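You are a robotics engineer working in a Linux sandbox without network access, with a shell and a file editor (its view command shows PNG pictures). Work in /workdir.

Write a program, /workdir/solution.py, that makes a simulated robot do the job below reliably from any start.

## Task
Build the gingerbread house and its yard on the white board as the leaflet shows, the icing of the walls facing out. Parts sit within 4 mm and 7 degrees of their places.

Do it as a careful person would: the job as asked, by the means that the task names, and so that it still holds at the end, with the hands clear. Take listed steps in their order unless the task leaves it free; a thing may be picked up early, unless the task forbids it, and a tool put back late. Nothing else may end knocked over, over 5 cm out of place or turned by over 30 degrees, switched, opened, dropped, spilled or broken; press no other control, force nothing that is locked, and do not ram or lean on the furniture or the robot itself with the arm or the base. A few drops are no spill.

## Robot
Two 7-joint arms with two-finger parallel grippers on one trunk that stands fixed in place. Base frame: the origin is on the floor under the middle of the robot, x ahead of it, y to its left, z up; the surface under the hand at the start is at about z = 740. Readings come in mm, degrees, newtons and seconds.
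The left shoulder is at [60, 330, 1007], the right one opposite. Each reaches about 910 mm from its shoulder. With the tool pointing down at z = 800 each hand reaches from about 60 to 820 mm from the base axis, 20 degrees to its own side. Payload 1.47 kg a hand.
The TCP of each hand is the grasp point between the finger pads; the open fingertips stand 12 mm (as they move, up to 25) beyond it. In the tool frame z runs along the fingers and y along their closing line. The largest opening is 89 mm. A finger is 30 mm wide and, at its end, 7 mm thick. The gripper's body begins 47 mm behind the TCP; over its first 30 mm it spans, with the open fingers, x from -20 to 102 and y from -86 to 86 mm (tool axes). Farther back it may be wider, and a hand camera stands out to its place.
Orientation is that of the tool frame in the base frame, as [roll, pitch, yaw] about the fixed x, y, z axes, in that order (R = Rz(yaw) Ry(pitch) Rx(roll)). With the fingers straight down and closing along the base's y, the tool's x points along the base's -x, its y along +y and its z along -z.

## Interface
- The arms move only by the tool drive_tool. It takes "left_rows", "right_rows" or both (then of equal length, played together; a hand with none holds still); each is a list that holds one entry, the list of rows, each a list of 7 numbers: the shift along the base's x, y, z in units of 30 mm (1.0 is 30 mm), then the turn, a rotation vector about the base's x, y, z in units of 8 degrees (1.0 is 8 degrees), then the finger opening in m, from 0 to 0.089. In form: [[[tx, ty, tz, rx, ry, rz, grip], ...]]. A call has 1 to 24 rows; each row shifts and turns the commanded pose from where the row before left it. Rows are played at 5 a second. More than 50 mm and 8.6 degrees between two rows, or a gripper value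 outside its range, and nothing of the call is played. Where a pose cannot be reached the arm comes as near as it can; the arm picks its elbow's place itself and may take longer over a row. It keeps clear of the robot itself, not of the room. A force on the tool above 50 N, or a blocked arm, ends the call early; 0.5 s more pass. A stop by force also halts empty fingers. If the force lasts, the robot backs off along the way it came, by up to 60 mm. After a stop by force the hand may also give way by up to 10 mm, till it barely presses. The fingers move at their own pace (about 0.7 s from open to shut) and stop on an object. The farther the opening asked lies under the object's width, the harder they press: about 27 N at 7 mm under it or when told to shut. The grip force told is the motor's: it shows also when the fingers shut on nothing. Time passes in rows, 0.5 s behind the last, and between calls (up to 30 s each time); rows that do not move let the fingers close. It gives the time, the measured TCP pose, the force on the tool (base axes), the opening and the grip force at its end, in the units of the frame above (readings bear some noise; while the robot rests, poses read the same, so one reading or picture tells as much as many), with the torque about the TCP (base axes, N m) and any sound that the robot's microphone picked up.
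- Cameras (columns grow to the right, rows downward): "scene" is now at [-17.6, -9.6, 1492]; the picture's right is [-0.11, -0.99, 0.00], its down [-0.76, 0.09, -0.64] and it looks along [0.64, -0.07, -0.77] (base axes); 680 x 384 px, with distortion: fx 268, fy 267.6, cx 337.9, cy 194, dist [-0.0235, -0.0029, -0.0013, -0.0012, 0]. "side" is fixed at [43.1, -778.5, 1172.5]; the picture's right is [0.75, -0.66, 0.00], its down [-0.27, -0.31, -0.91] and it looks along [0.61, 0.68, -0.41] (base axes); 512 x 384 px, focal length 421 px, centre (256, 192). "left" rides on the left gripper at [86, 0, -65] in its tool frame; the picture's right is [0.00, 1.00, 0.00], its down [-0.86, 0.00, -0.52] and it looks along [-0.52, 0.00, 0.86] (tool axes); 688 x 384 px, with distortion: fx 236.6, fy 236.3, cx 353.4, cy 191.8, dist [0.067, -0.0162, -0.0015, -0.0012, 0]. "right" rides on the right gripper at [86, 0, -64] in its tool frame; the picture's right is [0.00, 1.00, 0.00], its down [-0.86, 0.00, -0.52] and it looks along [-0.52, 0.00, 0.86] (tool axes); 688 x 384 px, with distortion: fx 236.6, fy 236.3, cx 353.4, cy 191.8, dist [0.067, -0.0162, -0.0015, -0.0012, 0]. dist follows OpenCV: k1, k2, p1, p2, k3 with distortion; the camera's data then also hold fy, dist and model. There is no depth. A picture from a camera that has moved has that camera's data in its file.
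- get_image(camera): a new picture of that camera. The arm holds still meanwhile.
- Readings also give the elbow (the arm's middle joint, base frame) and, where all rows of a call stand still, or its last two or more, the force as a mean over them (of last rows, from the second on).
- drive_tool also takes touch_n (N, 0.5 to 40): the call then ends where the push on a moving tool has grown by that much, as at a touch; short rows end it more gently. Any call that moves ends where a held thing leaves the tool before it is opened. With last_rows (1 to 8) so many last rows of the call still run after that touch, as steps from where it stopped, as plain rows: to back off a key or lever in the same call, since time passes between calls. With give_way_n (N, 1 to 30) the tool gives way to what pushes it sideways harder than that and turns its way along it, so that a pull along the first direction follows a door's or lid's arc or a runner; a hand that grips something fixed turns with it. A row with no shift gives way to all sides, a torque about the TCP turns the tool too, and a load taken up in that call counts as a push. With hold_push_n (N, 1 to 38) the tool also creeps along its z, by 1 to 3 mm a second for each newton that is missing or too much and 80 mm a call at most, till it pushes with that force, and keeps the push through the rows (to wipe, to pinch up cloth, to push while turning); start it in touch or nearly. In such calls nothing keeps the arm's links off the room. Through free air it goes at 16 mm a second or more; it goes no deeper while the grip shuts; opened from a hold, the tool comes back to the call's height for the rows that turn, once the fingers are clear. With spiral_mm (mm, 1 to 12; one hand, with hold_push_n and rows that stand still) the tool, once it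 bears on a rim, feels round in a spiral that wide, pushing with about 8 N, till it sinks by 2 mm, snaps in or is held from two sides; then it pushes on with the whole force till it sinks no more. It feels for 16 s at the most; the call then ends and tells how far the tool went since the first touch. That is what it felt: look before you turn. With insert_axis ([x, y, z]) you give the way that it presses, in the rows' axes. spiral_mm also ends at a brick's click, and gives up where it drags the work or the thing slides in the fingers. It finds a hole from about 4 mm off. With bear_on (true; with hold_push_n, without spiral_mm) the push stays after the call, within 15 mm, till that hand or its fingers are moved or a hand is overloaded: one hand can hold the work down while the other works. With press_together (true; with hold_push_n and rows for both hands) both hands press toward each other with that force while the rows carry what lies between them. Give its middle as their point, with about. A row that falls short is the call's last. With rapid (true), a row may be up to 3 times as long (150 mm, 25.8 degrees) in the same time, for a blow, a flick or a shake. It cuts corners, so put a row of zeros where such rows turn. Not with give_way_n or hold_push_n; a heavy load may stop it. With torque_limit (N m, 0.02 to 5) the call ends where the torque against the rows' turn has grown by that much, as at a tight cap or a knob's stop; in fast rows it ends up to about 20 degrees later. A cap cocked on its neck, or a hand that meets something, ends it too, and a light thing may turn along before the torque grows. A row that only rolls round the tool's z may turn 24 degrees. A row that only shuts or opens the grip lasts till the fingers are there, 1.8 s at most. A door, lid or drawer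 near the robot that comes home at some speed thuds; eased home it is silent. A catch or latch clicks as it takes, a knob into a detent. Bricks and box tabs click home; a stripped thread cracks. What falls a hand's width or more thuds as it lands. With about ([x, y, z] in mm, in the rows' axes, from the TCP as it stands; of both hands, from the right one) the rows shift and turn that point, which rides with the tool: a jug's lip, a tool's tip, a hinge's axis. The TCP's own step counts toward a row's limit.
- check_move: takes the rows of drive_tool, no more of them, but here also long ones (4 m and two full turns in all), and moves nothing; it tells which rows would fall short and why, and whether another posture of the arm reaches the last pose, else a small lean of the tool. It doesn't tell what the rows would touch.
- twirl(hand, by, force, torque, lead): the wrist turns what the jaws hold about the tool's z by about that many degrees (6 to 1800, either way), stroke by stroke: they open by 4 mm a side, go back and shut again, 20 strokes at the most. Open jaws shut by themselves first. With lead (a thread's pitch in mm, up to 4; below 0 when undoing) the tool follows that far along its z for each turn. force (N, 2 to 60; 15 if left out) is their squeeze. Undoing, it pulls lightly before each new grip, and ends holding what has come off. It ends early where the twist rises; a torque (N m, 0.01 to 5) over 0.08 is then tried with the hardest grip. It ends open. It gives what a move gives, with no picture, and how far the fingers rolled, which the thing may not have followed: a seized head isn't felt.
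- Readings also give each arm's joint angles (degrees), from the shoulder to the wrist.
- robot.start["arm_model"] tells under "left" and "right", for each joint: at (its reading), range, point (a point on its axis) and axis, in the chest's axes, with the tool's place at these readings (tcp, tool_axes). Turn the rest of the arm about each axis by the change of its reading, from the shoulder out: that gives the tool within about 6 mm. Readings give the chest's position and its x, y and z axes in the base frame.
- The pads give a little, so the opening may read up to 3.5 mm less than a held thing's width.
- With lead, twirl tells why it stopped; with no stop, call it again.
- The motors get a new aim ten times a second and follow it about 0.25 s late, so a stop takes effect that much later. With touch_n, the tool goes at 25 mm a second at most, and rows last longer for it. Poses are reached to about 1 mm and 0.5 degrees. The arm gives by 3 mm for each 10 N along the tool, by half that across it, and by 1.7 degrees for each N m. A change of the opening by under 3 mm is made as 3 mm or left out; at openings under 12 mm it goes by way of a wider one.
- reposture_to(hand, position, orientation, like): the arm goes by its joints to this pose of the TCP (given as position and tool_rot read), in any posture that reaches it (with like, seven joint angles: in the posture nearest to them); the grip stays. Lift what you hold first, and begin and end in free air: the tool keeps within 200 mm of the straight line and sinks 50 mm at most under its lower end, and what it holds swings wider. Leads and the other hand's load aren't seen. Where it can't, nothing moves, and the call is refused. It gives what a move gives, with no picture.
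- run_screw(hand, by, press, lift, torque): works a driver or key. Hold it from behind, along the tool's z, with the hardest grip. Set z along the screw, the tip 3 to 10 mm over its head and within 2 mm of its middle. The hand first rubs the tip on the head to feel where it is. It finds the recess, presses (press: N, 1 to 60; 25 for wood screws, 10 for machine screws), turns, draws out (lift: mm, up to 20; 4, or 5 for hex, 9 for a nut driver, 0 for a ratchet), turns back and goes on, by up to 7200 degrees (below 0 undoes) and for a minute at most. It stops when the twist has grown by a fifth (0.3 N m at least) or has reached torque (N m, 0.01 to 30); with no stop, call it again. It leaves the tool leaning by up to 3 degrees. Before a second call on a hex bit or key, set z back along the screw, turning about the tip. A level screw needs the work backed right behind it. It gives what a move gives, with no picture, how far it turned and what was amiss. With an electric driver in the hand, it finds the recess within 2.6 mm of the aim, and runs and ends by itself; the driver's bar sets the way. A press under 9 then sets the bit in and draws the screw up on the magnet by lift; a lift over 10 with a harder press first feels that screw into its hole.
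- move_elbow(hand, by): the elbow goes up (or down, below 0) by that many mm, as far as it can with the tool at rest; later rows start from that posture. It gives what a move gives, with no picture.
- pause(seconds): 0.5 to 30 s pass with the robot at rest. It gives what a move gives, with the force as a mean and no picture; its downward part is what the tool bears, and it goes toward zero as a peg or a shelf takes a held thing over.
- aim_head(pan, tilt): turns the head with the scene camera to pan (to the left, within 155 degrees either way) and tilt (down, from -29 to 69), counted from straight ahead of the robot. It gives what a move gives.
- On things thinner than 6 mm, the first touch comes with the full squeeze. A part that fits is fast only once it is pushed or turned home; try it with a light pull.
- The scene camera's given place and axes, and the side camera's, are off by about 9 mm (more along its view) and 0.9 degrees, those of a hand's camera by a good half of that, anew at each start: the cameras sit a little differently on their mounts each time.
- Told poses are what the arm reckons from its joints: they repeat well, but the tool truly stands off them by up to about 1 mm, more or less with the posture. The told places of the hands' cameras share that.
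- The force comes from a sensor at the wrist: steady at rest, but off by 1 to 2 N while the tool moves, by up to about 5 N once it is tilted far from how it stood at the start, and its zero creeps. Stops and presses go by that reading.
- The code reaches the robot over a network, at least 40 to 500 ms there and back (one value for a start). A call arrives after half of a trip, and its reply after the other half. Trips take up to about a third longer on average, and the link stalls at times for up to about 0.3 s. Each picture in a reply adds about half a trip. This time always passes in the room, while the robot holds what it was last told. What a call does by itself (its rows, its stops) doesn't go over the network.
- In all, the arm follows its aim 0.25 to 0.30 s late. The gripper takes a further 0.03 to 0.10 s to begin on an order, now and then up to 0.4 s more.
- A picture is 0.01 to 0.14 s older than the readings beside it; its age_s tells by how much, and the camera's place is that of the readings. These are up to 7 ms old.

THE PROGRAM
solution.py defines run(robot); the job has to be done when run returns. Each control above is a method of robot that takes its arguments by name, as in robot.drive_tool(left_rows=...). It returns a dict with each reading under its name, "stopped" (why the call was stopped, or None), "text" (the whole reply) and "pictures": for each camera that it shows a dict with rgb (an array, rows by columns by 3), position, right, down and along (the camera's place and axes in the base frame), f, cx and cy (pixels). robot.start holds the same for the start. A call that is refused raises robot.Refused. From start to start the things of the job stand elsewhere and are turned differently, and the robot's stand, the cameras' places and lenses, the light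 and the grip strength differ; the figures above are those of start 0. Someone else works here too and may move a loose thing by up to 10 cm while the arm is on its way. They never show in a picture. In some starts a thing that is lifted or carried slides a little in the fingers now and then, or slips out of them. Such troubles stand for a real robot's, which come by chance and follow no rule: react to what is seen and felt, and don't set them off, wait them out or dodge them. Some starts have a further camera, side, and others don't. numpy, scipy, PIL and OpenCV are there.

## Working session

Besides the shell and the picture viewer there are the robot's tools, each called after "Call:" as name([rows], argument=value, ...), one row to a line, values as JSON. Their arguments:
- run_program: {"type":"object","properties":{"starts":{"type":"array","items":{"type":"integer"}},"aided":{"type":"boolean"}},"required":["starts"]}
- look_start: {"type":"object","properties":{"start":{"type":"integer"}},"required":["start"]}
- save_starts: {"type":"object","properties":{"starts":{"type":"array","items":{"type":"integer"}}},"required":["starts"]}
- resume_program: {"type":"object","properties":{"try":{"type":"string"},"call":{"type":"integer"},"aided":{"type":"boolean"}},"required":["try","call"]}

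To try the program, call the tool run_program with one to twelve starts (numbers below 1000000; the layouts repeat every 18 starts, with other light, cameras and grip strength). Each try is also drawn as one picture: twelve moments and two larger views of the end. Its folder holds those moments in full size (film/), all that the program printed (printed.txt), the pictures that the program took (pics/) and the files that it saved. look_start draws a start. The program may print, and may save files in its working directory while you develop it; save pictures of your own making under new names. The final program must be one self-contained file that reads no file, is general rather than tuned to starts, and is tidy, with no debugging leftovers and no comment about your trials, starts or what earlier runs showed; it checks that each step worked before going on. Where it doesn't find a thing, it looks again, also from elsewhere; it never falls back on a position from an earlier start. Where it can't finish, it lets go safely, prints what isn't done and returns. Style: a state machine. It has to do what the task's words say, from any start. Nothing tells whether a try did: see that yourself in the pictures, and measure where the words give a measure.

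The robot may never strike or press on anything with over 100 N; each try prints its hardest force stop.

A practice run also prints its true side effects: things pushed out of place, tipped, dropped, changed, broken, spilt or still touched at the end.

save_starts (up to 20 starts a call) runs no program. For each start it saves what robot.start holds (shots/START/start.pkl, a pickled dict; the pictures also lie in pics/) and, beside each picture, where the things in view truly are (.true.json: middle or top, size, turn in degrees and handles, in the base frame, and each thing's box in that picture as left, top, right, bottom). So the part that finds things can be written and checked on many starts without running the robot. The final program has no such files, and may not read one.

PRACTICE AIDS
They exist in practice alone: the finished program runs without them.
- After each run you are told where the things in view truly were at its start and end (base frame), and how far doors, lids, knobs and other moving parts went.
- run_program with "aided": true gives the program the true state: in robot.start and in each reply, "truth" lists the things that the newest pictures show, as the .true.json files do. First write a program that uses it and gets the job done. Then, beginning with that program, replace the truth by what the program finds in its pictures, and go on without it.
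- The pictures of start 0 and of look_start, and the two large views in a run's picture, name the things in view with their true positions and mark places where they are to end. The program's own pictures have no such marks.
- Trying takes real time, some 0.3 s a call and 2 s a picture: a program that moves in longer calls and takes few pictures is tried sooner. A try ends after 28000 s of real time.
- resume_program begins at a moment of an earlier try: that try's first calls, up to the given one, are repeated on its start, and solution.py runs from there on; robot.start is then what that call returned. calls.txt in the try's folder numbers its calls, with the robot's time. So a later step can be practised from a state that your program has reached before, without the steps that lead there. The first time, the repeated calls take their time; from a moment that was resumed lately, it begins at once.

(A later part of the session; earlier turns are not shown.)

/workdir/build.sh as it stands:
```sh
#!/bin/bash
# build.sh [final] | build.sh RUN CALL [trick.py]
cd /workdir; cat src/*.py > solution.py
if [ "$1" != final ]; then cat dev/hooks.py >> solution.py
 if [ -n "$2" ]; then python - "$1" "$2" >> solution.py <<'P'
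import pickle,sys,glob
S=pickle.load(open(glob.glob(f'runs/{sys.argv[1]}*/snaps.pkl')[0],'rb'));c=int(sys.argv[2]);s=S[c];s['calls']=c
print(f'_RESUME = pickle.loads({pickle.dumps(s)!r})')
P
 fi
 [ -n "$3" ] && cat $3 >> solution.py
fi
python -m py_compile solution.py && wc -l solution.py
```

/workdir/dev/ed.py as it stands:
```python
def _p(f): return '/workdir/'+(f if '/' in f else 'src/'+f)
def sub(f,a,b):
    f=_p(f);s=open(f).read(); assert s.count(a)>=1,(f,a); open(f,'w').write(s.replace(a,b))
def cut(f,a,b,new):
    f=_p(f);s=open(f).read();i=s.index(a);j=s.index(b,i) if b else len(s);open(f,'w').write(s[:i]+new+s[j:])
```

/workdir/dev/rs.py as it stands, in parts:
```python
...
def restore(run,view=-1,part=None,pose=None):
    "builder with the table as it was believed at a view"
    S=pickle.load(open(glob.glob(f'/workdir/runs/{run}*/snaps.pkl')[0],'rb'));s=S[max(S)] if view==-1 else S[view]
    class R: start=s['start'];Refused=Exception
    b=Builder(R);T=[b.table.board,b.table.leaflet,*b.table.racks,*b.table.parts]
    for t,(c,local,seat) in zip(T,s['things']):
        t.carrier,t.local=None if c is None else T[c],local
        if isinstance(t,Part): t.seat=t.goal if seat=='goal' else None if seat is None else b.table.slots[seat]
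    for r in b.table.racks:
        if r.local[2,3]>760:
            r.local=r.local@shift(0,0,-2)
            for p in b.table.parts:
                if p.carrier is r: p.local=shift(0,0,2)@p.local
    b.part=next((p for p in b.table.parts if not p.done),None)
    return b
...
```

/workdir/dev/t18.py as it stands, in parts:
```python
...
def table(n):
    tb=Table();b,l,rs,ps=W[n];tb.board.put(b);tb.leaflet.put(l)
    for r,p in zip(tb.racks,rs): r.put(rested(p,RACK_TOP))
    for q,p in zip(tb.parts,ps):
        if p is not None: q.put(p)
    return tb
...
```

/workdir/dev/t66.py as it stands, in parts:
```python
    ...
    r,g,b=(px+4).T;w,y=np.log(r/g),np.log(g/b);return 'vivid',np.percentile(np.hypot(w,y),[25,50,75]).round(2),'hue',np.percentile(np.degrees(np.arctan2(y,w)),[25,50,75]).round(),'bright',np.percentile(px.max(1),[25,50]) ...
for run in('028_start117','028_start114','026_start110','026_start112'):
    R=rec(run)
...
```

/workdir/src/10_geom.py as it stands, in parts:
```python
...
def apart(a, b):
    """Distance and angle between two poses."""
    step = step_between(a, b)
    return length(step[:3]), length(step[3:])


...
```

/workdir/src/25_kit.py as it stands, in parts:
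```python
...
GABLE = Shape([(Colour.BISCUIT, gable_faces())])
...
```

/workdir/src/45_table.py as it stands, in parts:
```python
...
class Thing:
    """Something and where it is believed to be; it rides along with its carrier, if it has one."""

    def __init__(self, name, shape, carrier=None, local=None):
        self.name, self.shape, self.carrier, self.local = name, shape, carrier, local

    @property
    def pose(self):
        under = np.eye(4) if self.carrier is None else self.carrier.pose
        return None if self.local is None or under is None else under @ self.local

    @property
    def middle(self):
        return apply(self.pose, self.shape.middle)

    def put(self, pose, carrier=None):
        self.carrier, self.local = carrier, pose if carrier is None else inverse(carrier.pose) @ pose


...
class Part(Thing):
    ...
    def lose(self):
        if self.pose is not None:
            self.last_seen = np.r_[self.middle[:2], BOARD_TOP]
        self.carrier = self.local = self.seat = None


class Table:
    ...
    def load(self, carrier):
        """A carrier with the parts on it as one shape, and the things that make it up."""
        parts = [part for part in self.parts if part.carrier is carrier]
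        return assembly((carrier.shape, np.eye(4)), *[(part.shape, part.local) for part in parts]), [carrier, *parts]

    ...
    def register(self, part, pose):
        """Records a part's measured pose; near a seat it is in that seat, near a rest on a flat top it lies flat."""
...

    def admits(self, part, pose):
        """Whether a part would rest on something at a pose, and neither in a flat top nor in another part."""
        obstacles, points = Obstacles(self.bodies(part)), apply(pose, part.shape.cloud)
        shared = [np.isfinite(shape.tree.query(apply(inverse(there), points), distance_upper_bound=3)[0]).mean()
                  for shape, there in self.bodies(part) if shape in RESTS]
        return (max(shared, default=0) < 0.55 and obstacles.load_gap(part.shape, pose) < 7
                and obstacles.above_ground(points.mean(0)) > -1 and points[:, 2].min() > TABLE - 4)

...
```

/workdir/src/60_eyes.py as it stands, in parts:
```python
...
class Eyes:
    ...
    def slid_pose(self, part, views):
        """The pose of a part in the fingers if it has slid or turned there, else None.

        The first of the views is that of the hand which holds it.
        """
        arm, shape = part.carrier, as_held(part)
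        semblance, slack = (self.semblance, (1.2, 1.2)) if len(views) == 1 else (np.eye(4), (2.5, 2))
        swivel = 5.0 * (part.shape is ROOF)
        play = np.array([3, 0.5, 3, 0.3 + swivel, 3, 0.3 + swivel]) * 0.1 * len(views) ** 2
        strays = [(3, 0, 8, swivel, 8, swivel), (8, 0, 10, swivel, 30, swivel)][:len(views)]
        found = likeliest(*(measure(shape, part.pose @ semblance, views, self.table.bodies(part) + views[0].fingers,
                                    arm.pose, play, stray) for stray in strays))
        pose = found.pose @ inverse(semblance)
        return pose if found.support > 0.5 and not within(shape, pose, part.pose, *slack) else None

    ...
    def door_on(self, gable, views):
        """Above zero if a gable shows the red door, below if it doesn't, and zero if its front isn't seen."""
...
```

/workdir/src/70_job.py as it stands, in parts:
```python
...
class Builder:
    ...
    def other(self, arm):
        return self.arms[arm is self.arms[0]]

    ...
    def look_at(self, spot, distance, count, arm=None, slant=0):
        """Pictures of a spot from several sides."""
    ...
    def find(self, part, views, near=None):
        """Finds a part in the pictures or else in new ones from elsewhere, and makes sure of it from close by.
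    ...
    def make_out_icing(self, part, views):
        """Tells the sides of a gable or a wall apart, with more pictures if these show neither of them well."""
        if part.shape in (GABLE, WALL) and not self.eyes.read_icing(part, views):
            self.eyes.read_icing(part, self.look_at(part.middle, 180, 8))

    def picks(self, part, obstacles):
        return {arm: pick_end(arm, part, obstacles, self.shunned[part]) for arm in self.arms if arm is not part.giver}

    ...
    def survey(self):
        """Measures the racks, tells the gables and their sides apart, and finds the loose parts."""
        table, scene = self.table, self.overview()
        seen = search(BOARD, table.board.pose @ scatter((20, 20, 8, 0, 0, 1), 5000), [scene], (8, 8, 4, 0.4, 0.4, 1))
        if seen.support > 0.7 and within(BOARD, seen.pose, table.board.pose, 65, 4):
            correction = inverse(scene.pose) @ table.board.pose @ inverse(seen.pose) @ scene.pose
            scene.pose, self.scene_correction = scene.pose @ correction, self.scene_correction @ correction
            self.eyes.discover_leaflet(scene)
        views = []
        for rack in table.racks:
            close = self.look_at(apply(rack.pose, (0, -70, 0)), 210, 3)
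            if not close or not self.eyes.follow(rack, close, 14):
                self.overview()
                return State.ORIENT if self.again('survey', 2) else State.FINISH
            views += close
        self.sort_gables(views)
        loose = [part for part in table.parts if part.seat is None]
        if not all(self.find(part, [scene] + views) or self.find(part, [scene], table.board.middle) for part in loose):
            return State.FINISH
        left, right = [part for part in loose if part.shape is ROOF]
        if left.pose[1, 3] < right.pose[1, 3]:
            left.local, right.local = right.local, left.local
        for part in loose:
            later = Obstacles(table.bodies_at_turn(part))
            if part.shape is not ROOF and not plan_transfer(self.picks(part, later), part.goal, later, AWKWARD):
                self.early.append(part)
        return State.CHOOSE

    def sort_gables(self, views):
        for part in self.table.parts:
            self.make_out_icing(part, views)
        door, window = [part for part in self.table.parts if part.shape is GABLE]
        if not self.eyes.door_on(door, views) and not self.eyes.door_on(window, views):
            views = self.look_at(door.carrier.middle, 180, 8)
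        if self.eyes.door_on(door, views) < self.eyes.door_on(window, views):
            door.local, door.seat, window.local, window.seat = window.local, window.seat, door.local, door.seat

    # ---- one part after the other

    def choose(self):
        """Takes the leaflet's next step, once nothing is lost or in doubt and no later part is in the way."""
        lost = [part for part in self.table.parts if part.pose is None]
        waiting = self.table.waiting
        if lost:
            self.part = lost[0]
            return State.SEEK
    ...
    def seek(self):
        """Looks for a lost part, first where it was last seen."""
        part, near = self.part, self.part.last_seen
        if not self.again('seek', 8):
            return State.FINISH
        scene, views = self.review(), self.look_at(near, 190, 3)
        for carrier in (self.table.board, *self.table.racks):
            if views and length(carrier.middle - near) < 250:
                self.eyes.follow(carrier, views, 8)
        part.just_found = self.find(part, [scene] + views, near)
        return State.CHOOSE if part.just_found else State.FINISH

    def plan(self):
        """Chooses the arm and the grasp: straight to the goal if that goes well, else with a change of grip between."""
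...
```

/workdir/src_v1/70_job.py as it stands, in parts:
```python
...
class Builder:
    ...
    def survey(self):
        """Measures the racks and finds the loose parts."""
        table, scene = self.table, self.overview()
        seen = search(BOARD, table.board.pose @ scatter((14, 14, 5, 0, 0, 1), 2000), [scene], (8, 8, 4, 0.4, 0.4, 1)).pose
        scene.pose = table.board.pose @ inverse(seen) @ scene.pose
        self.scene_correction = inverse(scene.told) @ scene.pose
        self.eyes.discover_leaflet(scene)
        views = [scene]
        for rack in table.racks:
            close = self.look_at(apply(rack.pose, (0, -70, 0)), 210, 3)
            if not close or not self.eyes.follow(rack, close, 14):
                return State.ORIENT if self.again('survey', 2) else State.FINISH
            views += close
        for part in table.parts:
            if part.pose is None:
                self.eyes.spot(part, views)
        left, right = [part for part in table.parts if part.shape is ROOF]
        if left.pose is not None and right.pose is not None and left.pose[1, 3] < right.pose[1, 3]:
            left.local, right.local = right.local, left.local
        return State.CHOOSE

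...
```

```bash
cd /workdir/dev; python - <<'E'
from ed import *
sub('60_eyes.py',"(8, 0, 10, swivel, 30, swivel)]","(18, 0, 14, swivel, 30, swivel)]")
cut('70_job.py',"    def sort_gables(self, views):","    # ---- one part after the other","")
sub('70_job.py','''    def picks(self, part, obstacles):''','''    def sort_gables(self, views=()):
        """Tells the gables apart by the door, with more pictures if these show the front of neither."""
        door, window = gables = self.table.gables
        for gable in gables:
            if not any(self.eyes.door_on(either, views) for either in gables):
                views = self.look_at(gable.middle, 180, 8)
        if self.eyes.door_on(door, views) < self.eyes.door_on(window, views):
            self.table.swap(door, window)

    def picks(self, part, obstacles):''')
sub('70_job.py','''        self.sort_gables(views)
        loose''','''        for part in table.parts:
            self.make_out_icing(part, views)
        self.sort_gables(views)
        loose''')
sub('70_job.py','''            left.local, right.local = right.local, left.local
''','''            table.swap(left, right)
''')
sub('70_job.py','''        part.just_found = self.find(part, [scene] + views, near)
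''','''        part.just_found = self.find(part, [scene] + views, near)
        if part.shape is GABLE and all(gable.just_found for gable in self.table.gables):
            self.sort_gables()
''')
sub('45_table.py','''        self.carrier = self.local = self.seat = None
''','''        self.carrier = self.local = self.seat = None
        self.just_found = False
''')
sub('45_table.py','''    @property
    def front(self):''','''    @property
    def gables(self):
        return [part for part in self.parts if part.shape is GABLE]

    @property
    def front(self):''')
sub('45_table.py','''    def admits(self, part, pose):''','''    def swap(self, part, other):
        """Takes each of two parts for the other."""
        here, there = part.pose, other.pose
        other.lose()
        self.register(part, there)
        self.register(other, here)

    def admits(self, part, pose):''')
E
cd ..; ./build.sh; cd dev; cat > t63.py <<'E'
from rs import *
for run in('028_start113','028_start114','026_start110'):
    S=pickle.load(open(glob.glob(f'/workdir/runs/{run}*/snaps.pkl')[0],'rb'));b=restore(run,min(S));T=b.table
    for a,c in((0,1),(4,5)):
        a,c=T.parts[a],T.parts[c];pa,pc,sa,sc=a.pose,c.pose,a.seat,c.seat;T.swap(a,c)
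        print(np.round(apart(a.pose,pc),2),np.round(apart(c.pose,pa),2),a.seat is sc,c.seat is sa,a.seat and a.seat.name,a.carrier and a.carrier.name)
E
python t63.py; awk '/#690 /,/#802 /' ../runs/029_start120/log.txt | grep -v "^    search\|^    sight\|fit " | cut -c1-170 | head -70
```

```text
2396 solution.py
[0. 0.] [0. 0.] True True a rack house rack
[0.06 0.07] [0.07 0.05] True True None None
[0. 0.] [0. 0.] True True a rack house rack
[0.04 0.04] [0.45 0.41] True True None None
[0. 0.] [0. 0.] True True a rack house rack
[0.08 0.07] [0.1  0.09] True True None None
1599s #690 PLAN red gumdrop
    right cost 7.1 w17.6 to red gumdrop grasp [ 0.   0.  30.5] [ 0.  0. -1.] cam [1. 0. 0.] cpu 0.9
1599s #690 APPROACH 
    meas red v[220] s0.83 c0.78 n71  | +0.00 [ 0.2  0.5 -0.   0.   0.  17.6] 
      reg red gumdrop None [ 343.5 -433.9  749.1] [0.01, 0.0, 1.0]
1605s #692 GRASP 
      grip 15.0 -> 16.7 4.8 N F [-0.2 -0.6 -0.4]
    learn red v[221] s0.71 c0.38 n62 [ 0.1 -0.1  0.5 -0.   0.2  0. ] 
1615s #699 CARRY 
      grip 15.0 -> 15.6 0.1 N F [-0.1 -0.5 -0.5]
    SOUND DROPPED at[-32,-92,65]
1622s #702 SEEK red gumdrop
      reg red gumdrop None [529.3  39.2 766.8] [-1.0, 0.0, 0.0]
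1669s #717 INSPECT 
1669s #717 PLAN red gumdrop
    right cost 7.1 w17.6 to red gumdrop grasp [ 0.   0.  30.5] [ 0.  0. -1.] cam [1. 0. 0.] cpu 3.0
1669s #717 DRAG 
    drag None
1669s #717 SEEK red gumdrop
      reg red gumdrop None [529.2  39.2 766.8] [0.0, -1.0, -0.0]
1747s #732 PLAN red gumdrop
    right cost 7.1 w17.6 to red gumdrop grasp [ 0.   0.  30.5] [ 0.  0. -1.] cam [1. 0. 0.] cpu 3.2
1747s #732 DRAG 
    drag ('left', array([529.1,  52.3, 802.1,  90. , -45. ,   0. ,   0. ]), array([15., 26.,  0.]))
      STOP drive_tool stopped in row 15 (left hand): the force on the tool changed by as much as was asked; the commanded pose now l
      move failed left [ 4.3 -0.4 -4.6  0.2 -0.1  0. ] F [-0.5 -0.1  0.6] J [-40.  49.  62. 126.   7.  18. -89.] spare 241
      move failed left [-0.3  0.  10.2  0.   0.   0. ] F [-0.1  0.1  0.2] J [-41.  51.  61. 123.   6.  21. -90.] spare 233
1788s #736 SEEK red gumdrop
      reg red gumdrop None [529.2  39.1 766.8] [-1.0, -0.0, -0.0]
1840s #751 PLAN red gumdrop
    right cost 7.1 w17.6 to red gumdrop grasp [ 0.   0.  30.5] [ 0.  0. -1.] cam [1. 0. 0.] cpu 2.8
1840s #751 DRAG 
    drag None
1840s #751 SEEK red gumdrop
      reg red gumdrop None [529.3  39.2 766.8] [1.0, -0.0, -0.0]
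1916s #766 PLAN red gumdrop
    right cost 7.1 w17.6 to red gumdrop grasp [ 0.   0.  30.5] [ 0.  0. -1.] cam [1. 0. 0.] cpu 2.9
1916s #766 DRAG 
    drag ('left', array([529.4,  52.3, 802.1,  90. , -45. ,   0. ,   0. ]), array([15., 26.,  0.]))
      STOP drive_tool stopped in row 14 (left hand): the force on the tool changed by as much as was asked; the commanded pose now l
      move failed left [ 4.5  0.3 -4.  -0.2  0.  -0.1] F [-0.9  0.   0.4] J [-40.  49.  62. 126.   7.  19. -89.] spare 241
      move failed left [-0.2 -0.2 10.5  0.1 -0.  -0. ] F [-1.2  0.   0.2] J [-41.  51.  61. 123.   6.  21. -90.] spare 232
1957s #770 SEEK red gumdrop
      reg red gumdrop None [531.2   7.9 766.3] [0.52, 0.85, -0.09]
2004s #785 PLAN red gumdrop
    right cost 7.1 w17.6 to red gumdrop grasp [ 0.   0.  30.5] [ 0.  0. -1.] cam [1. 0. 0.] cpu 1.8
2004s #785 DRAG 
    drag None
2004s #785 SEEK red gumdrop
      reg red gumdrop None [531.1   7.8 766.4] [0.9, -0.43, -0.07]
2079s #800 PLAN red gumdrop
    right cost 7.1 w17.6 to red gumdrop grasp [ 0.   0.  30.5] [ 0.  0. -1.] cam [1. 0. 0.] cpu 2.7
2079s #800 FINISH 
    GAVE UP Error red gumdrop
2079s #800 FINISH 
2097s #802 PLAN yellow gumdrop
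```

```bash
cd /workdir; ./build.sh final; cat src/10_geom.py src/20_shapes.py src/25_kit.py src/27_hand.py
```

```text
2263 solution.py
import collections
import copy
import enum
import functools
import itertools

import cv2
import numpy as np
from scipy.ndimage import gaussian_filter1d
from scipy.optimize import least_squares
from scipy.spatial import cKDTree
from scipy.spatial.transform import Rotation

# ------------------------------------------------------------------ poses
# Millimetres, degrees and newtons throughout. A pose is a 4 x 4 matrix.

X, Y, Z = np.eye(3)


def unit(v):
    v = np.asarray(v, float)
    return v / np.maximum(np.linalg.norm(v, axis=-1, keepdims=True), 1e-9)


def length(v):
    return float(np.linalg.norm(v))


def frame(place=(0, 0, 0), axes=None):
    pose = np.eye(4)
    pose[:3, 3] = place
    if axes is not None:
        pose[:3, :3] = axes
    return pose


def shift(*offset):
    return frame(np.hstack(offset))


def turn(rotation_vector):
    return frame(axes=cv2.Rodrigues(np.radians(np.asarray(rotation_vector, float)))[0])


def inverse(pose):
    return frame(-pose[:3, 3] @ pose[:3, :3], pose[:3, :3].T)


def apply(pose, points):
    return np.asarray(points, float) @ pose[:3, :3].T + pose[:3, 3]


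def transposed(poses):
    return np.swapaxes(poses, -1, -2)


def rotation_of(pose):
    return Rotation.from_matrix(pose[:3, :3]).as_rotvec(degrees=True)


def motion(step):
    """The pose for a shift and a rotation vector, given as six numbers."""
    return shift(step[:3]) @ turn(step[3:])


def step_between(a, b):
    """The six numbers that lead from pose a to pose b, in the axes of a."""
    between = inverse(a) @ b
    return np.r_[between[:3, 3], rotation_of(between)]


def apart(a, b):
    """Distance and angle between two poses."""
    step = step_between(a, b)
    return length(step[:3]), length(step[3:])


def angle_between(a, b):
    return float(np.degrees(np.arccos(np.clip(unit(a) @ unit(b), -1, 1))))


def bearing(v):
    return float(np.degrees(np.arctan2(v[1], v[0])))


def direction(angle):
    return np.array([np.cos(np.radians(angle)), np.sin(np.radians(angle)), 0.0])


def rested(pose, height):
    """The pose set level at a height."""
    return shift(pose[0, 3], pose[1, 3], height) @ turn(Z * bearing(pose[:3, 0]))


def about(pivot, change):
    """A change, given in the frame of a pivot, in the base frame."""
    return pivot @ change @ inverse(pivot)


# ------------------------------------------------------------------ shapes
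# A solid is a list of flat faces, a face a list of loops: its outline
# (anticlockwise as seen from outside) and its holes (clockwise).


def loop_normal(loop):
    return unit(np.cross(loop, np.roll(loop, -1, 0)).sum(0))


def bands(*rings):
    """The faces between successive rings of corners."""
    return [[np.array([low[i - 1], low[i], high[i], high[i - 1]])]
            for low, high in zip(rings, rings[1:]) for i in range(len(low))]


def loft(*rings):
    return [[rings[0][::-1]], [rings[-1]]] + bands(*rings)


def level(outline, z):
    return np.c_[np.array(outline, float), np.full(len(outline), float(z))]


def rectangle(x, y, width, depth):
    return np.array([(1, -1), (1, 1), (-1, 1), (-1, -1)]) * (width / 2, depth / 2) + (x, y)


def circle(x, y, diameter, corners=16):
    return np.array([direction(360 * i / corners)[:2] for i in range(corners)]) * diameter / 2 + (x, y)


def rounded(width, depth, radius):
    return np.array([centre + radius * direction(90 * (quarter - 1) + angle)[:2]
                     for quarter, centre in enumerate(rectangle(0, 0, width - 2 * radius, depth - 2 * radius))
                     for angle in range(0, 91, 30)])


def box(x, y, z):
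    outline = rectangle(np.mean(x), np.mean(y), np.ptp(x), np.ptp(y))
    return loft(level(outline, min(z)), level(outline, max(z)))


def plate(right_half, thickness=7.0):
    """An upright plate in the x-z plane, from the right half of its outline."""
    half = np.array(right_half, float)
    outline = np.vstack([half, (half[half[:, 0] > 0] * (-1, 1))[::-1]])
    return loft(*[np.insert(outline, 1, y, axis=1) for y in (thickness / 2, -thickness / 2)])


def moved(faces, pose):
    return [[apply(pose, loop) for loop in face] for face in faces]


def turned(*profile):
    """A round solid from pairs of diameter and height."""
    return loft(*[level(circle(0, 0, diameter), z) for diameter, z in profile])


class Shape:
    """Solids as samples: along the edges for fitting, over the faces for colour and clearance."""

    def __init__(self, solids, spacing=2.0, bevelled=False):
        self.solids, self.spacing = solids, spacing
        edges, skin, triangles, open_edges = [], [], [], {}
        for colour, faces in solids:
            for face in faces:
                normal = loop_normal(face[0])
                skin += [(point, normal, colour) for point in self._spread(face, normal, 2 * spacing)]
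                for loop in face:
                    triangles += [(loop[0], a, b, normal) for a, b in zip(loop[1:], loop[2:])]
                    for a, b in zip(loop, np.roll(loop, -1, 0)):
                        key = tuple((a + b).round(3))
                        if key in open_edges:
                            other_normal, other_colour = open_edges.pop(key)
                            count = max(1, round(length(b - a) / spacing))
                            edges += [(a + (b - a) * (i + 0.5) / count, unit(b - a), normal, other_normal,
                                       colour != other_colour) for i in range(count)]
                        else:
                            open_edges[key] = normal, colour
        self.edge, self.along, self.normal_a, self.normal_b, painted = map(np.array, zip(*edges))
        self.skin, self.skin_normal, self.skin_colour = map(np.array, zip(*skin))
        self.triangles = np.array(triangles)
        bend = (self.normal_a * self.normal_b).sum(1)
        self.crease = painted | (bend < 0.8)
        if bevelled:
            self.crease &= (bend < 0.5) | (np.maximum(self.normal_a, self.normal_b)[:, 2] < 0.99)
        self.cloud = np.vstack([self.skin, self.edge[self.crease][::2]])
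        self.low, self.high = self.triangles[:, :3].min((0, 1)), self.triangles[:, :3].max((0, 1))
        self.middle = (self.low + self.high) / 2
        self.radius = length(self.high - self.low) / 2

    @staticmethod
    def _spread(face, normal, spacing):
        across = unit(face[0][1] - face[0][0])
        axes = np.array([across, np.cross(normal, across)])
        flat = [((loop - face[0][0]) @ axes.T).astype(np.float32) for loop in face]
        lines = []
        for low, high in zip(flat[0].min(0), flat[0].max(0)):
            count = max(1, round(float(high - low) / spacing))
            lines.append(low + (high - low) * (np.arange(count) + 0.5) / count)
        return [face[0][0] + np.array(spot) @ axes for spot in itertools.product(*lines)
                if sum(cv2.pointPolygonTest(loop, spot, False) > 0 for loop in flat) == 1]

    def tree(self):
        return cKDTree(self.cloud)

    def distance(self, points):
        """About the least distance of points, in the shape's own frame, from its surface."""
        return float(self.tree.query(points, distance_upper_bound=25)[0].min(initial=25))

    def hides(self, eye, points):
        """Which points lie behind this shape as seen from the eye, all in the shape's own frame."""
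        hidden = np.zeros(len(points), bool)
        rays = points - eye
        near = np.linalg.norm(np.cross(unit(rays), self.middle - eye), axis=1) < self.radius
        if near.any():
            front = self.triangles[((eye - self.triangles[:, 0]) * self.triangles[:, 3]).sum(1) > 0]
            a, b, c = (front[:, i] - eye for i in range(3))
            normal, rays = front[:, 3], rays[near]
            winding = np.sign((np.cross(b - a, c - a) * normal).sum(1))
            inside = (rays - 0.8 * unit(rays)) @ normal.T < (a * normal).sum(1)
            for u, v in ((a, b), (b, c), (c, a)):
                inside &= rays @ (np.cross(u, v).T * winding) <= 0
            hidden[near] = inside @ winding > 0
        return hidden


def assembly(*bodies):
    return Shape([(colour, moved(faces, pose)) for shape, pose in bodies for colour, faces in shape.solids], 4.0)


def pinched(shape, local, ratio):
    """A shape as it looks between the jaws, which press it thinner; local is its pose in the tool frame."""
    squeeze = inverse(local) @ np.diag([1, ratio, 1, 1]) @ local
    return Shape([(colour, moved(faces, squeeze)) for colour, faces in shape.solids], shape.spacing)


def grounded(shape, pose, height=0.0):
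    """The pose, lifted or lowered till the shape's lowest point is at a height."""
    return shift(0, 0, height - apply(pose, shape.edge)[:, 2].min()) @ pose


class Colour(enum.IntEnum):
    BISCUIT, PALE, GREEN, WHITE, WHITE_STRIPE, RED_STRIPE, BRICK, RED, YELLOW, PURPLE, TRAY, OTHER = range(12)


# ------------------------------------------------------------------ the kit
# A part's frame: origin under its middle, x along its width, z up, icing towards -y.
# The board's frame: origin in the middle of its top, x to the right, y to the back.

TABLE = 740.0
BOARD_THICKNESS = 18.0
BOARD_TOP = TABLE + BOARD_THICKNESS
SLOT_DEPTH = 11.0
DIMPLE_DEPTH = 3.5
PITCH = 35.0
APEX = 107.0
TAB_FROM_RIDGE = 33.0
HOUSE_Y = 40.0


def board_faces():
    bevel, top, faces = 1.2, [level(rounded(246, 226, 12), 0)], []

    def recess(outline, grow, depth=SLOT_DEPTH):
        rings = [level(outline(grow), 0), level(outline(0), -1.7), level(outline(0), -depth)]
        faces.extend(bands(*rings))
        return rings[0]

    holes = [lambda g: rectangle(0, HOUSE_Y, 101 + g, 98 + g)]
    for side in (-1, 1):
        holes += [lambda g, s=side: rectangle(109 * s, HOUSE_Y, 7.8 + g, 61 + g),
                  lambda g, s=side: rectangle(92 * s, -72, 25 + g, 7.8 + g),
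                  lambda g, s=side: circle(32 * s, -48, 8.25 + g, 12)]
    top += [recess(hole, 2 * bevel)[::-1] for hole in holes]
    top += [recess(lambda g: circle(x, -92, 19.6 + g), 2 * bevel, DIMPLE_DEPTH)[::-1] for x in (-32, 0, 32)]
    island = recess(lambda g: rectangle(0, HOUSE_Y, 84.8 + g, 82 + g)[::-1], -2 * bevel)
    foot = level(rounded(246, 226, 12), -BOARD_THICKNESS)
    return faces + [top, [island[::-1]], [foot[::-1]]] + bands(foot, top[0])


def gable_faces():
    down, out = direction(-PITCH)[:2], direction(90 - PITCH)[:2]
    tab = [np.array([0, APEX]) + down * (TAB_FROM_RIDGE + along) + out * up
           for along, up in ((7.3, 0), (7.3, 9), (5.3, 11), (-5.3, 11), (-7.3, 9), (-7.3, 0))]
    return plate([(48, 0), (50, 2), (50, 72), *tab, (0, APEX)])


def roof_faces():
    """Lying flat: origin under the knob, x towards the eave, y along the ridge."""
    loops = [rectangle(5.5, 0, 77, 124)] + [rectangle(0, y, 16.5, 9)[::-1] for y in (-45, 45)]
    low, high = [level(loop, 0) for loop in loops], [level(loop, 7) for loop in loops]
    return [high, [loop[::-1] for loop in low]] + [face for pair in zip(low, high) for face in bands(*pair)]


def cane_solids():
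    """The shaft stands on the origin and the hook points along x."""
    spine = [shift(0, 0, 58.5 - 5.6 * i) for i in range(10, 0, -1)]
    spine += [shift(10, 0, 58.5) @ turn(Y * angle) @ shift(-10, 0, 0) for angle in range(0, 181, 30)]
    foot, *rings = [level(circle(0, 0, 4.5, 10), 0)] + [apply(pose, level(circle(0, 0, 7.8, 10), 0)) for pose in spine]
    stripes = [bands(*pair) for pair in zip(rings, rings[1:])]
    return [(Colour.RED_STRIPE, [[rings[-1]]] + sum(stripes[1::2], [])),
            (Colour.WHITE_STRIPE, [[foot[::-1]]] + bands(foot, rings[0]) + sum(stripes[::2], []))]


BOARD = Shape([(Colour.WHITE, board_faces())], 3.0, bevelled=True)
GABLE = Shape([(Colour.BISCUIT, gable_faces())])
WALL = Shape([(Colour.BISCUIT, plate([(38, 0), (40, 2), (40, 68)]))])
ROOF = Shape([(Colour.BISCUIT, roof_faces()), (Colour.WHITE, turned((17, 7), (17, 20), (13, 26)))])
CHIMNEY = Shape([(Colour.BRICK, plate([(0, 9.7), (14, 0), (17, 0), (17, 12), (12, 17.5), (12, 41)], 24)),
                 (Colour.WHITE, box((-13.5, 13.5), (-13.5, 13.5), (41, 45)))], 1.5)
FENCE = Shape([(Colour.PALE, plate([(28.5, 0), (30, 1.5), (30, 34), (24, 41), (18, 34), (18, 27), (6, 27),
                                       (6, 34), (0, 41)]))], 1.5)
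LOWER_TREE = Shape([(Colour.GREEN, plate([(10.5, 0), (12, 1.5), (12, 12.5), (27, 12.5), (18.3, 29.7), (21.7, 29.7),
                                          (13, 46.7), (15.5, 46.7), (7.5, 64), (4.2, 64), (4.2, 35.3)]))], 1.5)
UPPER_TREE = Shape([(Colour.GREEN, plate([(4.15, 23), (4.15, 2), (6.15, 0), (27, 0), (18.2, 17.2), (21.7, 17.2),
                                          (13, 34.5), (15.5, 34.5), (2, 68)]))], 1.5)
CANE = Shape(cane_solids(), 1.5)
CANE_LEAN = turn(Y * 2)
GUMDROPS = {colour: Shape([(colour, turned((17.6, 0), (17.6, 11), (11.6, 18)))], 1.5)
            for colour in (Colour.RED, Colour.YELLOW, Colour.PURPLE)}
# The turns after which a part is as it was.
SYMMETRIES = {shape: np.array([turn(Z * angle) for angle in np.arange(0, 360, step)])
              for step, shapes in ((360, (GABLE, WALL, ROOF, CANE)), (180, (FENCE, LOWER_TREE, UPPER_TREE, CHIMNEY)),
                                   (22.5, GUMDROPS.values())) for shape in shapes}
# The turns that lay a part onto each side that it can rest on, the upright one first.
SIDES = [turn(tip) for tip in (0 * X, 90 * X, -90 * X, 180 * X, 90 * Y, -90 * Y)]
# How much a part can shift along and turn about its axes in its seat.
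PLAY = {**{shape: (0.2, 0.2, 0.1, 0.5, 0.1, 0.5) for shape in SYMMETRIES}, CANE: (0.2, 0.2, 0.2, 1, 2, 2),
        **{shape: (0.7, 0.7, 0.3, 0.3, 0.3, 0.1) for shape in GUMDROPS.values()}}
THIN = [shape for shape in SYMMETRIES if shape.high[1] < 5]
RESTS = {shape: SIDES[::3] if shape is ROOF else SIDES[:3] if shape in THIN else SIDES for shape in SYMMETRIES}


def rack(width, depth, standing):
    """A rack with its origin in the middle of its top, from the parts that stand in it."""
    holes = [circle(*pose[:2, 3], 9.6, 12) if shape is CANE else
             rectangle(*pose[:2, 3], np.ptp(shape.edge[shape.edge[:, 2] < 11, 0]) + 1.6, 8.6) for shape, pose in standing]
    outline = rectangle(0, 0, width, depth)
    faces = [[level(outline, 0)] + [level(hole[::-1], 0) for hole in holes], [level(outline[::-1], -14)]]
    faces += [face for loop in [outline] + [hole[::-1] for hole in holes] for face in bands(level(loop, -14), level(loop, 0))]
    return Shape([(Colour.PALE, faces)], 3.0)


HOUSE_PARTS = [(GABLE, shift(x, 24, -10)) for x in (62, -62)] + [(WALL, shift(x, -24, -10)) for x in (-62, 62)]
YARD_PARTS = [(shape, shift(x, y, -10)) for shape, y in ((FENCE, -45), (LOWER_TREE, 0), (UPPER_TREE, 45))
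              for x in (-40, 40)] + [(CANE, shift(x, 20, -14) @ turn(Z * 90) @ CANE_LEAN) for x in (-108, 108)]
HOUSE_RACK, YARD_RACK = rack(249, 78, HOUSE_PARTS), rack(249, 129, YARD_PARTS)
RACKED = {HOUSE_RACK: HOUSE_PARTS, YARD_RACK: YARD_PARTS}
RACK_TOP = TABLE + 19
TRAY_FLOOR = TABLE + 5
TRAY_SPANS = {HOUSE_RACK: (-242, 54), YARD_RACK: (-177, 78)}


def both(name, shape, x, y, z, entry, left=0, right=0):
    return [(f'{side} {name}', shape, shift(x * sign, y, z) @ turn(Z * yaw), entry)
            for side, sign, yaw in (('left', -1, left), ('right', 1, right))]


# The leaflet's steps: each part's name and shape, its place on the board, and how far it slides in.
STEPS = [('door gable', GABLE, shift(0, HOUSE_Y - 45, -SLOT_DEPTH), 12),
         ('window gable', GABLE, shift(0, HOUSE_Y + 45, -SLOT_DEPTH) @ turn(Z * 180), 12),
         *both('wall', WALL, 46.5, HOUSE_Y, -SLOT_DEPTH, 76, -90, 90),
         *[(name, shape, place @ turn(Y * PITCH) @ shift(TAB_FROM_RIDGE, 0, 0), entry)
           for name, shape, place, entry in both('roof', ROOF, 0, HOUSE_Y, APEX - SLOT_DEPTH, 11, 180)],
         ('chimney', CHIMNEY, shift(0, HOUSE_Y, 105.8 - SLOT_DEPTH), 8),
         *both('fence', FENCE, 109, HOUSE_Y, -SLOT_DEPTH, 12, -90, 90),
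         *both('lower tree half', LOWER_TREE, 92, -72, -SLOT_DEPTH, 12),
         *both('upper tree half', UPPER_TREE, 92, -72, 1, 52, 90, 90),
         *[(name, shape, place @ CANE_LEAN, entry) for name, shape, place, entry in both('candy cane', CANE, 32, -48, -12, 12, 180)],
         *[(f'{colour.name.lower()} gumdrop', shape, shift(x, -92, -DIMPLE_DEPTH), 4)
           for x, (colour, shape) in zip((-32, 0, 32), GUMDROPS.items())]]
LEAFLET = Shape([(Colour.WHITE, moved(box((-210, 210), (0, 2), (0, 297)), shift(0, 0, 4) @ turn(X * -30)))], 6.0)


# ------------------------------------------------------------------ the hand

PAD_HALF_WIDTH = 15.5


def fingertip(opening):
    """How far the fingertips stand beyond the TCP."""
    return np.sqrt(55 ** 2 - (opening / 2 - 8.6) ** 2) - 30


@functools.lru_cache(None)
def hand_sections(opening):
    """The hand in the tool frame as convex outlines in y and z, each with its span in x."""
    inner, tip = opening / 2, fingertip(opening)
    pivot, joint = np.array([35, -91]), np.array([inner + 26.4, tip - 61])
    link = unit(joint - pivot)
    knuckle = pivot + 46 * link + 27 * np.array([link[1], -link[0]])
    finger = [((-PAD_HALF_WIDTH, PAD_HALF_WIDTH), rectangle(inner + 3.5, tip - 19.5, 7, 39)),
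              ((-10, 10), rectangle(inner + 10.5, tip - 25.5, 7, 33)),
              ((-8, 8), [(inner + 15, tip - 42), joint + (6, 1), joint - (0, 8), (inner + 4, tip - 50)]),
              ((-8, 8), [joint + (4, 3), joint - (4, 0), knuckle + 2 * link, knuckle - 2 * link, pivot + (8, -6)]),
              ((-15, 15), [(inner + 4, tip - 45), (inner + 11, tip - 40), (inner + 17, tip - 47), (27, -78), (13, -78)])]
    body = [((-27, 27), rectangle(0, -85, 110, 76)), ((-45, 45), rectangle(0, -190, 100, 140)),
            ((70, 110), rectangle(0, -73, 50, 50)), ((27, 80), rectangle(0, -105, 50, 40)),
            ((-60, -27), rectangle(0, -99, 60, 42))]
    sections = [(span, np.array(outline, float) * (side, 1)) for span, outline in finger for side in (-1, 1)] + body
    return [(span, cv2.convexHull(np.float32(outline))[:, 0].astype(float)) for span, outline in sections]


def extruded(sections, spacing):
    return Shape([(Colour.OTHER, loft(*[np.insert(outline, 0, x, axis=1) for x in span]))
                  for span, outline in sections], spacing)


def pads_shape(opening):
    return extruded(hand_sections(opening)[:2], 1.0)


@functools.lru_cache(None)
def finger_shape(opening):
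    return extruded(hand_sections(opening)[:10], 8.0)


@functools.lru_cache(None)
def hand_cloud(opening):
    return np.vstack([extruded(hand_sections(opening)[:4], 2.0).cloud, extruded(hand_sections(opening)[4:], 4.0).cloud])


@functools.lru_cache(None)
def hand_corners(opening):
    return np.vstack([np.insert(outline, 0, x, axis=1) for span, outline in hand_sections(opening) for x in span])


@functools.lru_cache(None)
def hand_planes(opening):
    """For each section of the hand its span, and the outward normals and offsets of its sides."""
    normals = [unit(np.roll(outline, -1, 0) - outline)[:, ::-1] * (1, -1) for _, outline in hand_sections(opening)]
    return [(span, sides, (outline * sides).sum(1)[:, None]) for (span, outline), sides in zip(hand_sections(opening), normals)]


def hand_gap(opening, points):
    """About the least distance from the hand to points in the tool frame; below zero inside it."""
    least, x, yz = np.inf, points[:, 0].copy(), points[:, 1:].T.copy()
    for (low, high), sides, offsets in hand_planes(round(opening)):
        across = np.maximum(low - x, x - high)
        inside = (sides @ yz - offsets).max(0)
        gaps = np.maximum(across, inside)
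        near = gaps < least
        gaps = np.where(np.minimum(across[near], inside[near]) > 0, np.hypot(across[near], inside[near]), gaps[near])
        least = min(least, gaps.min(initial=np.inf))
    return least
```

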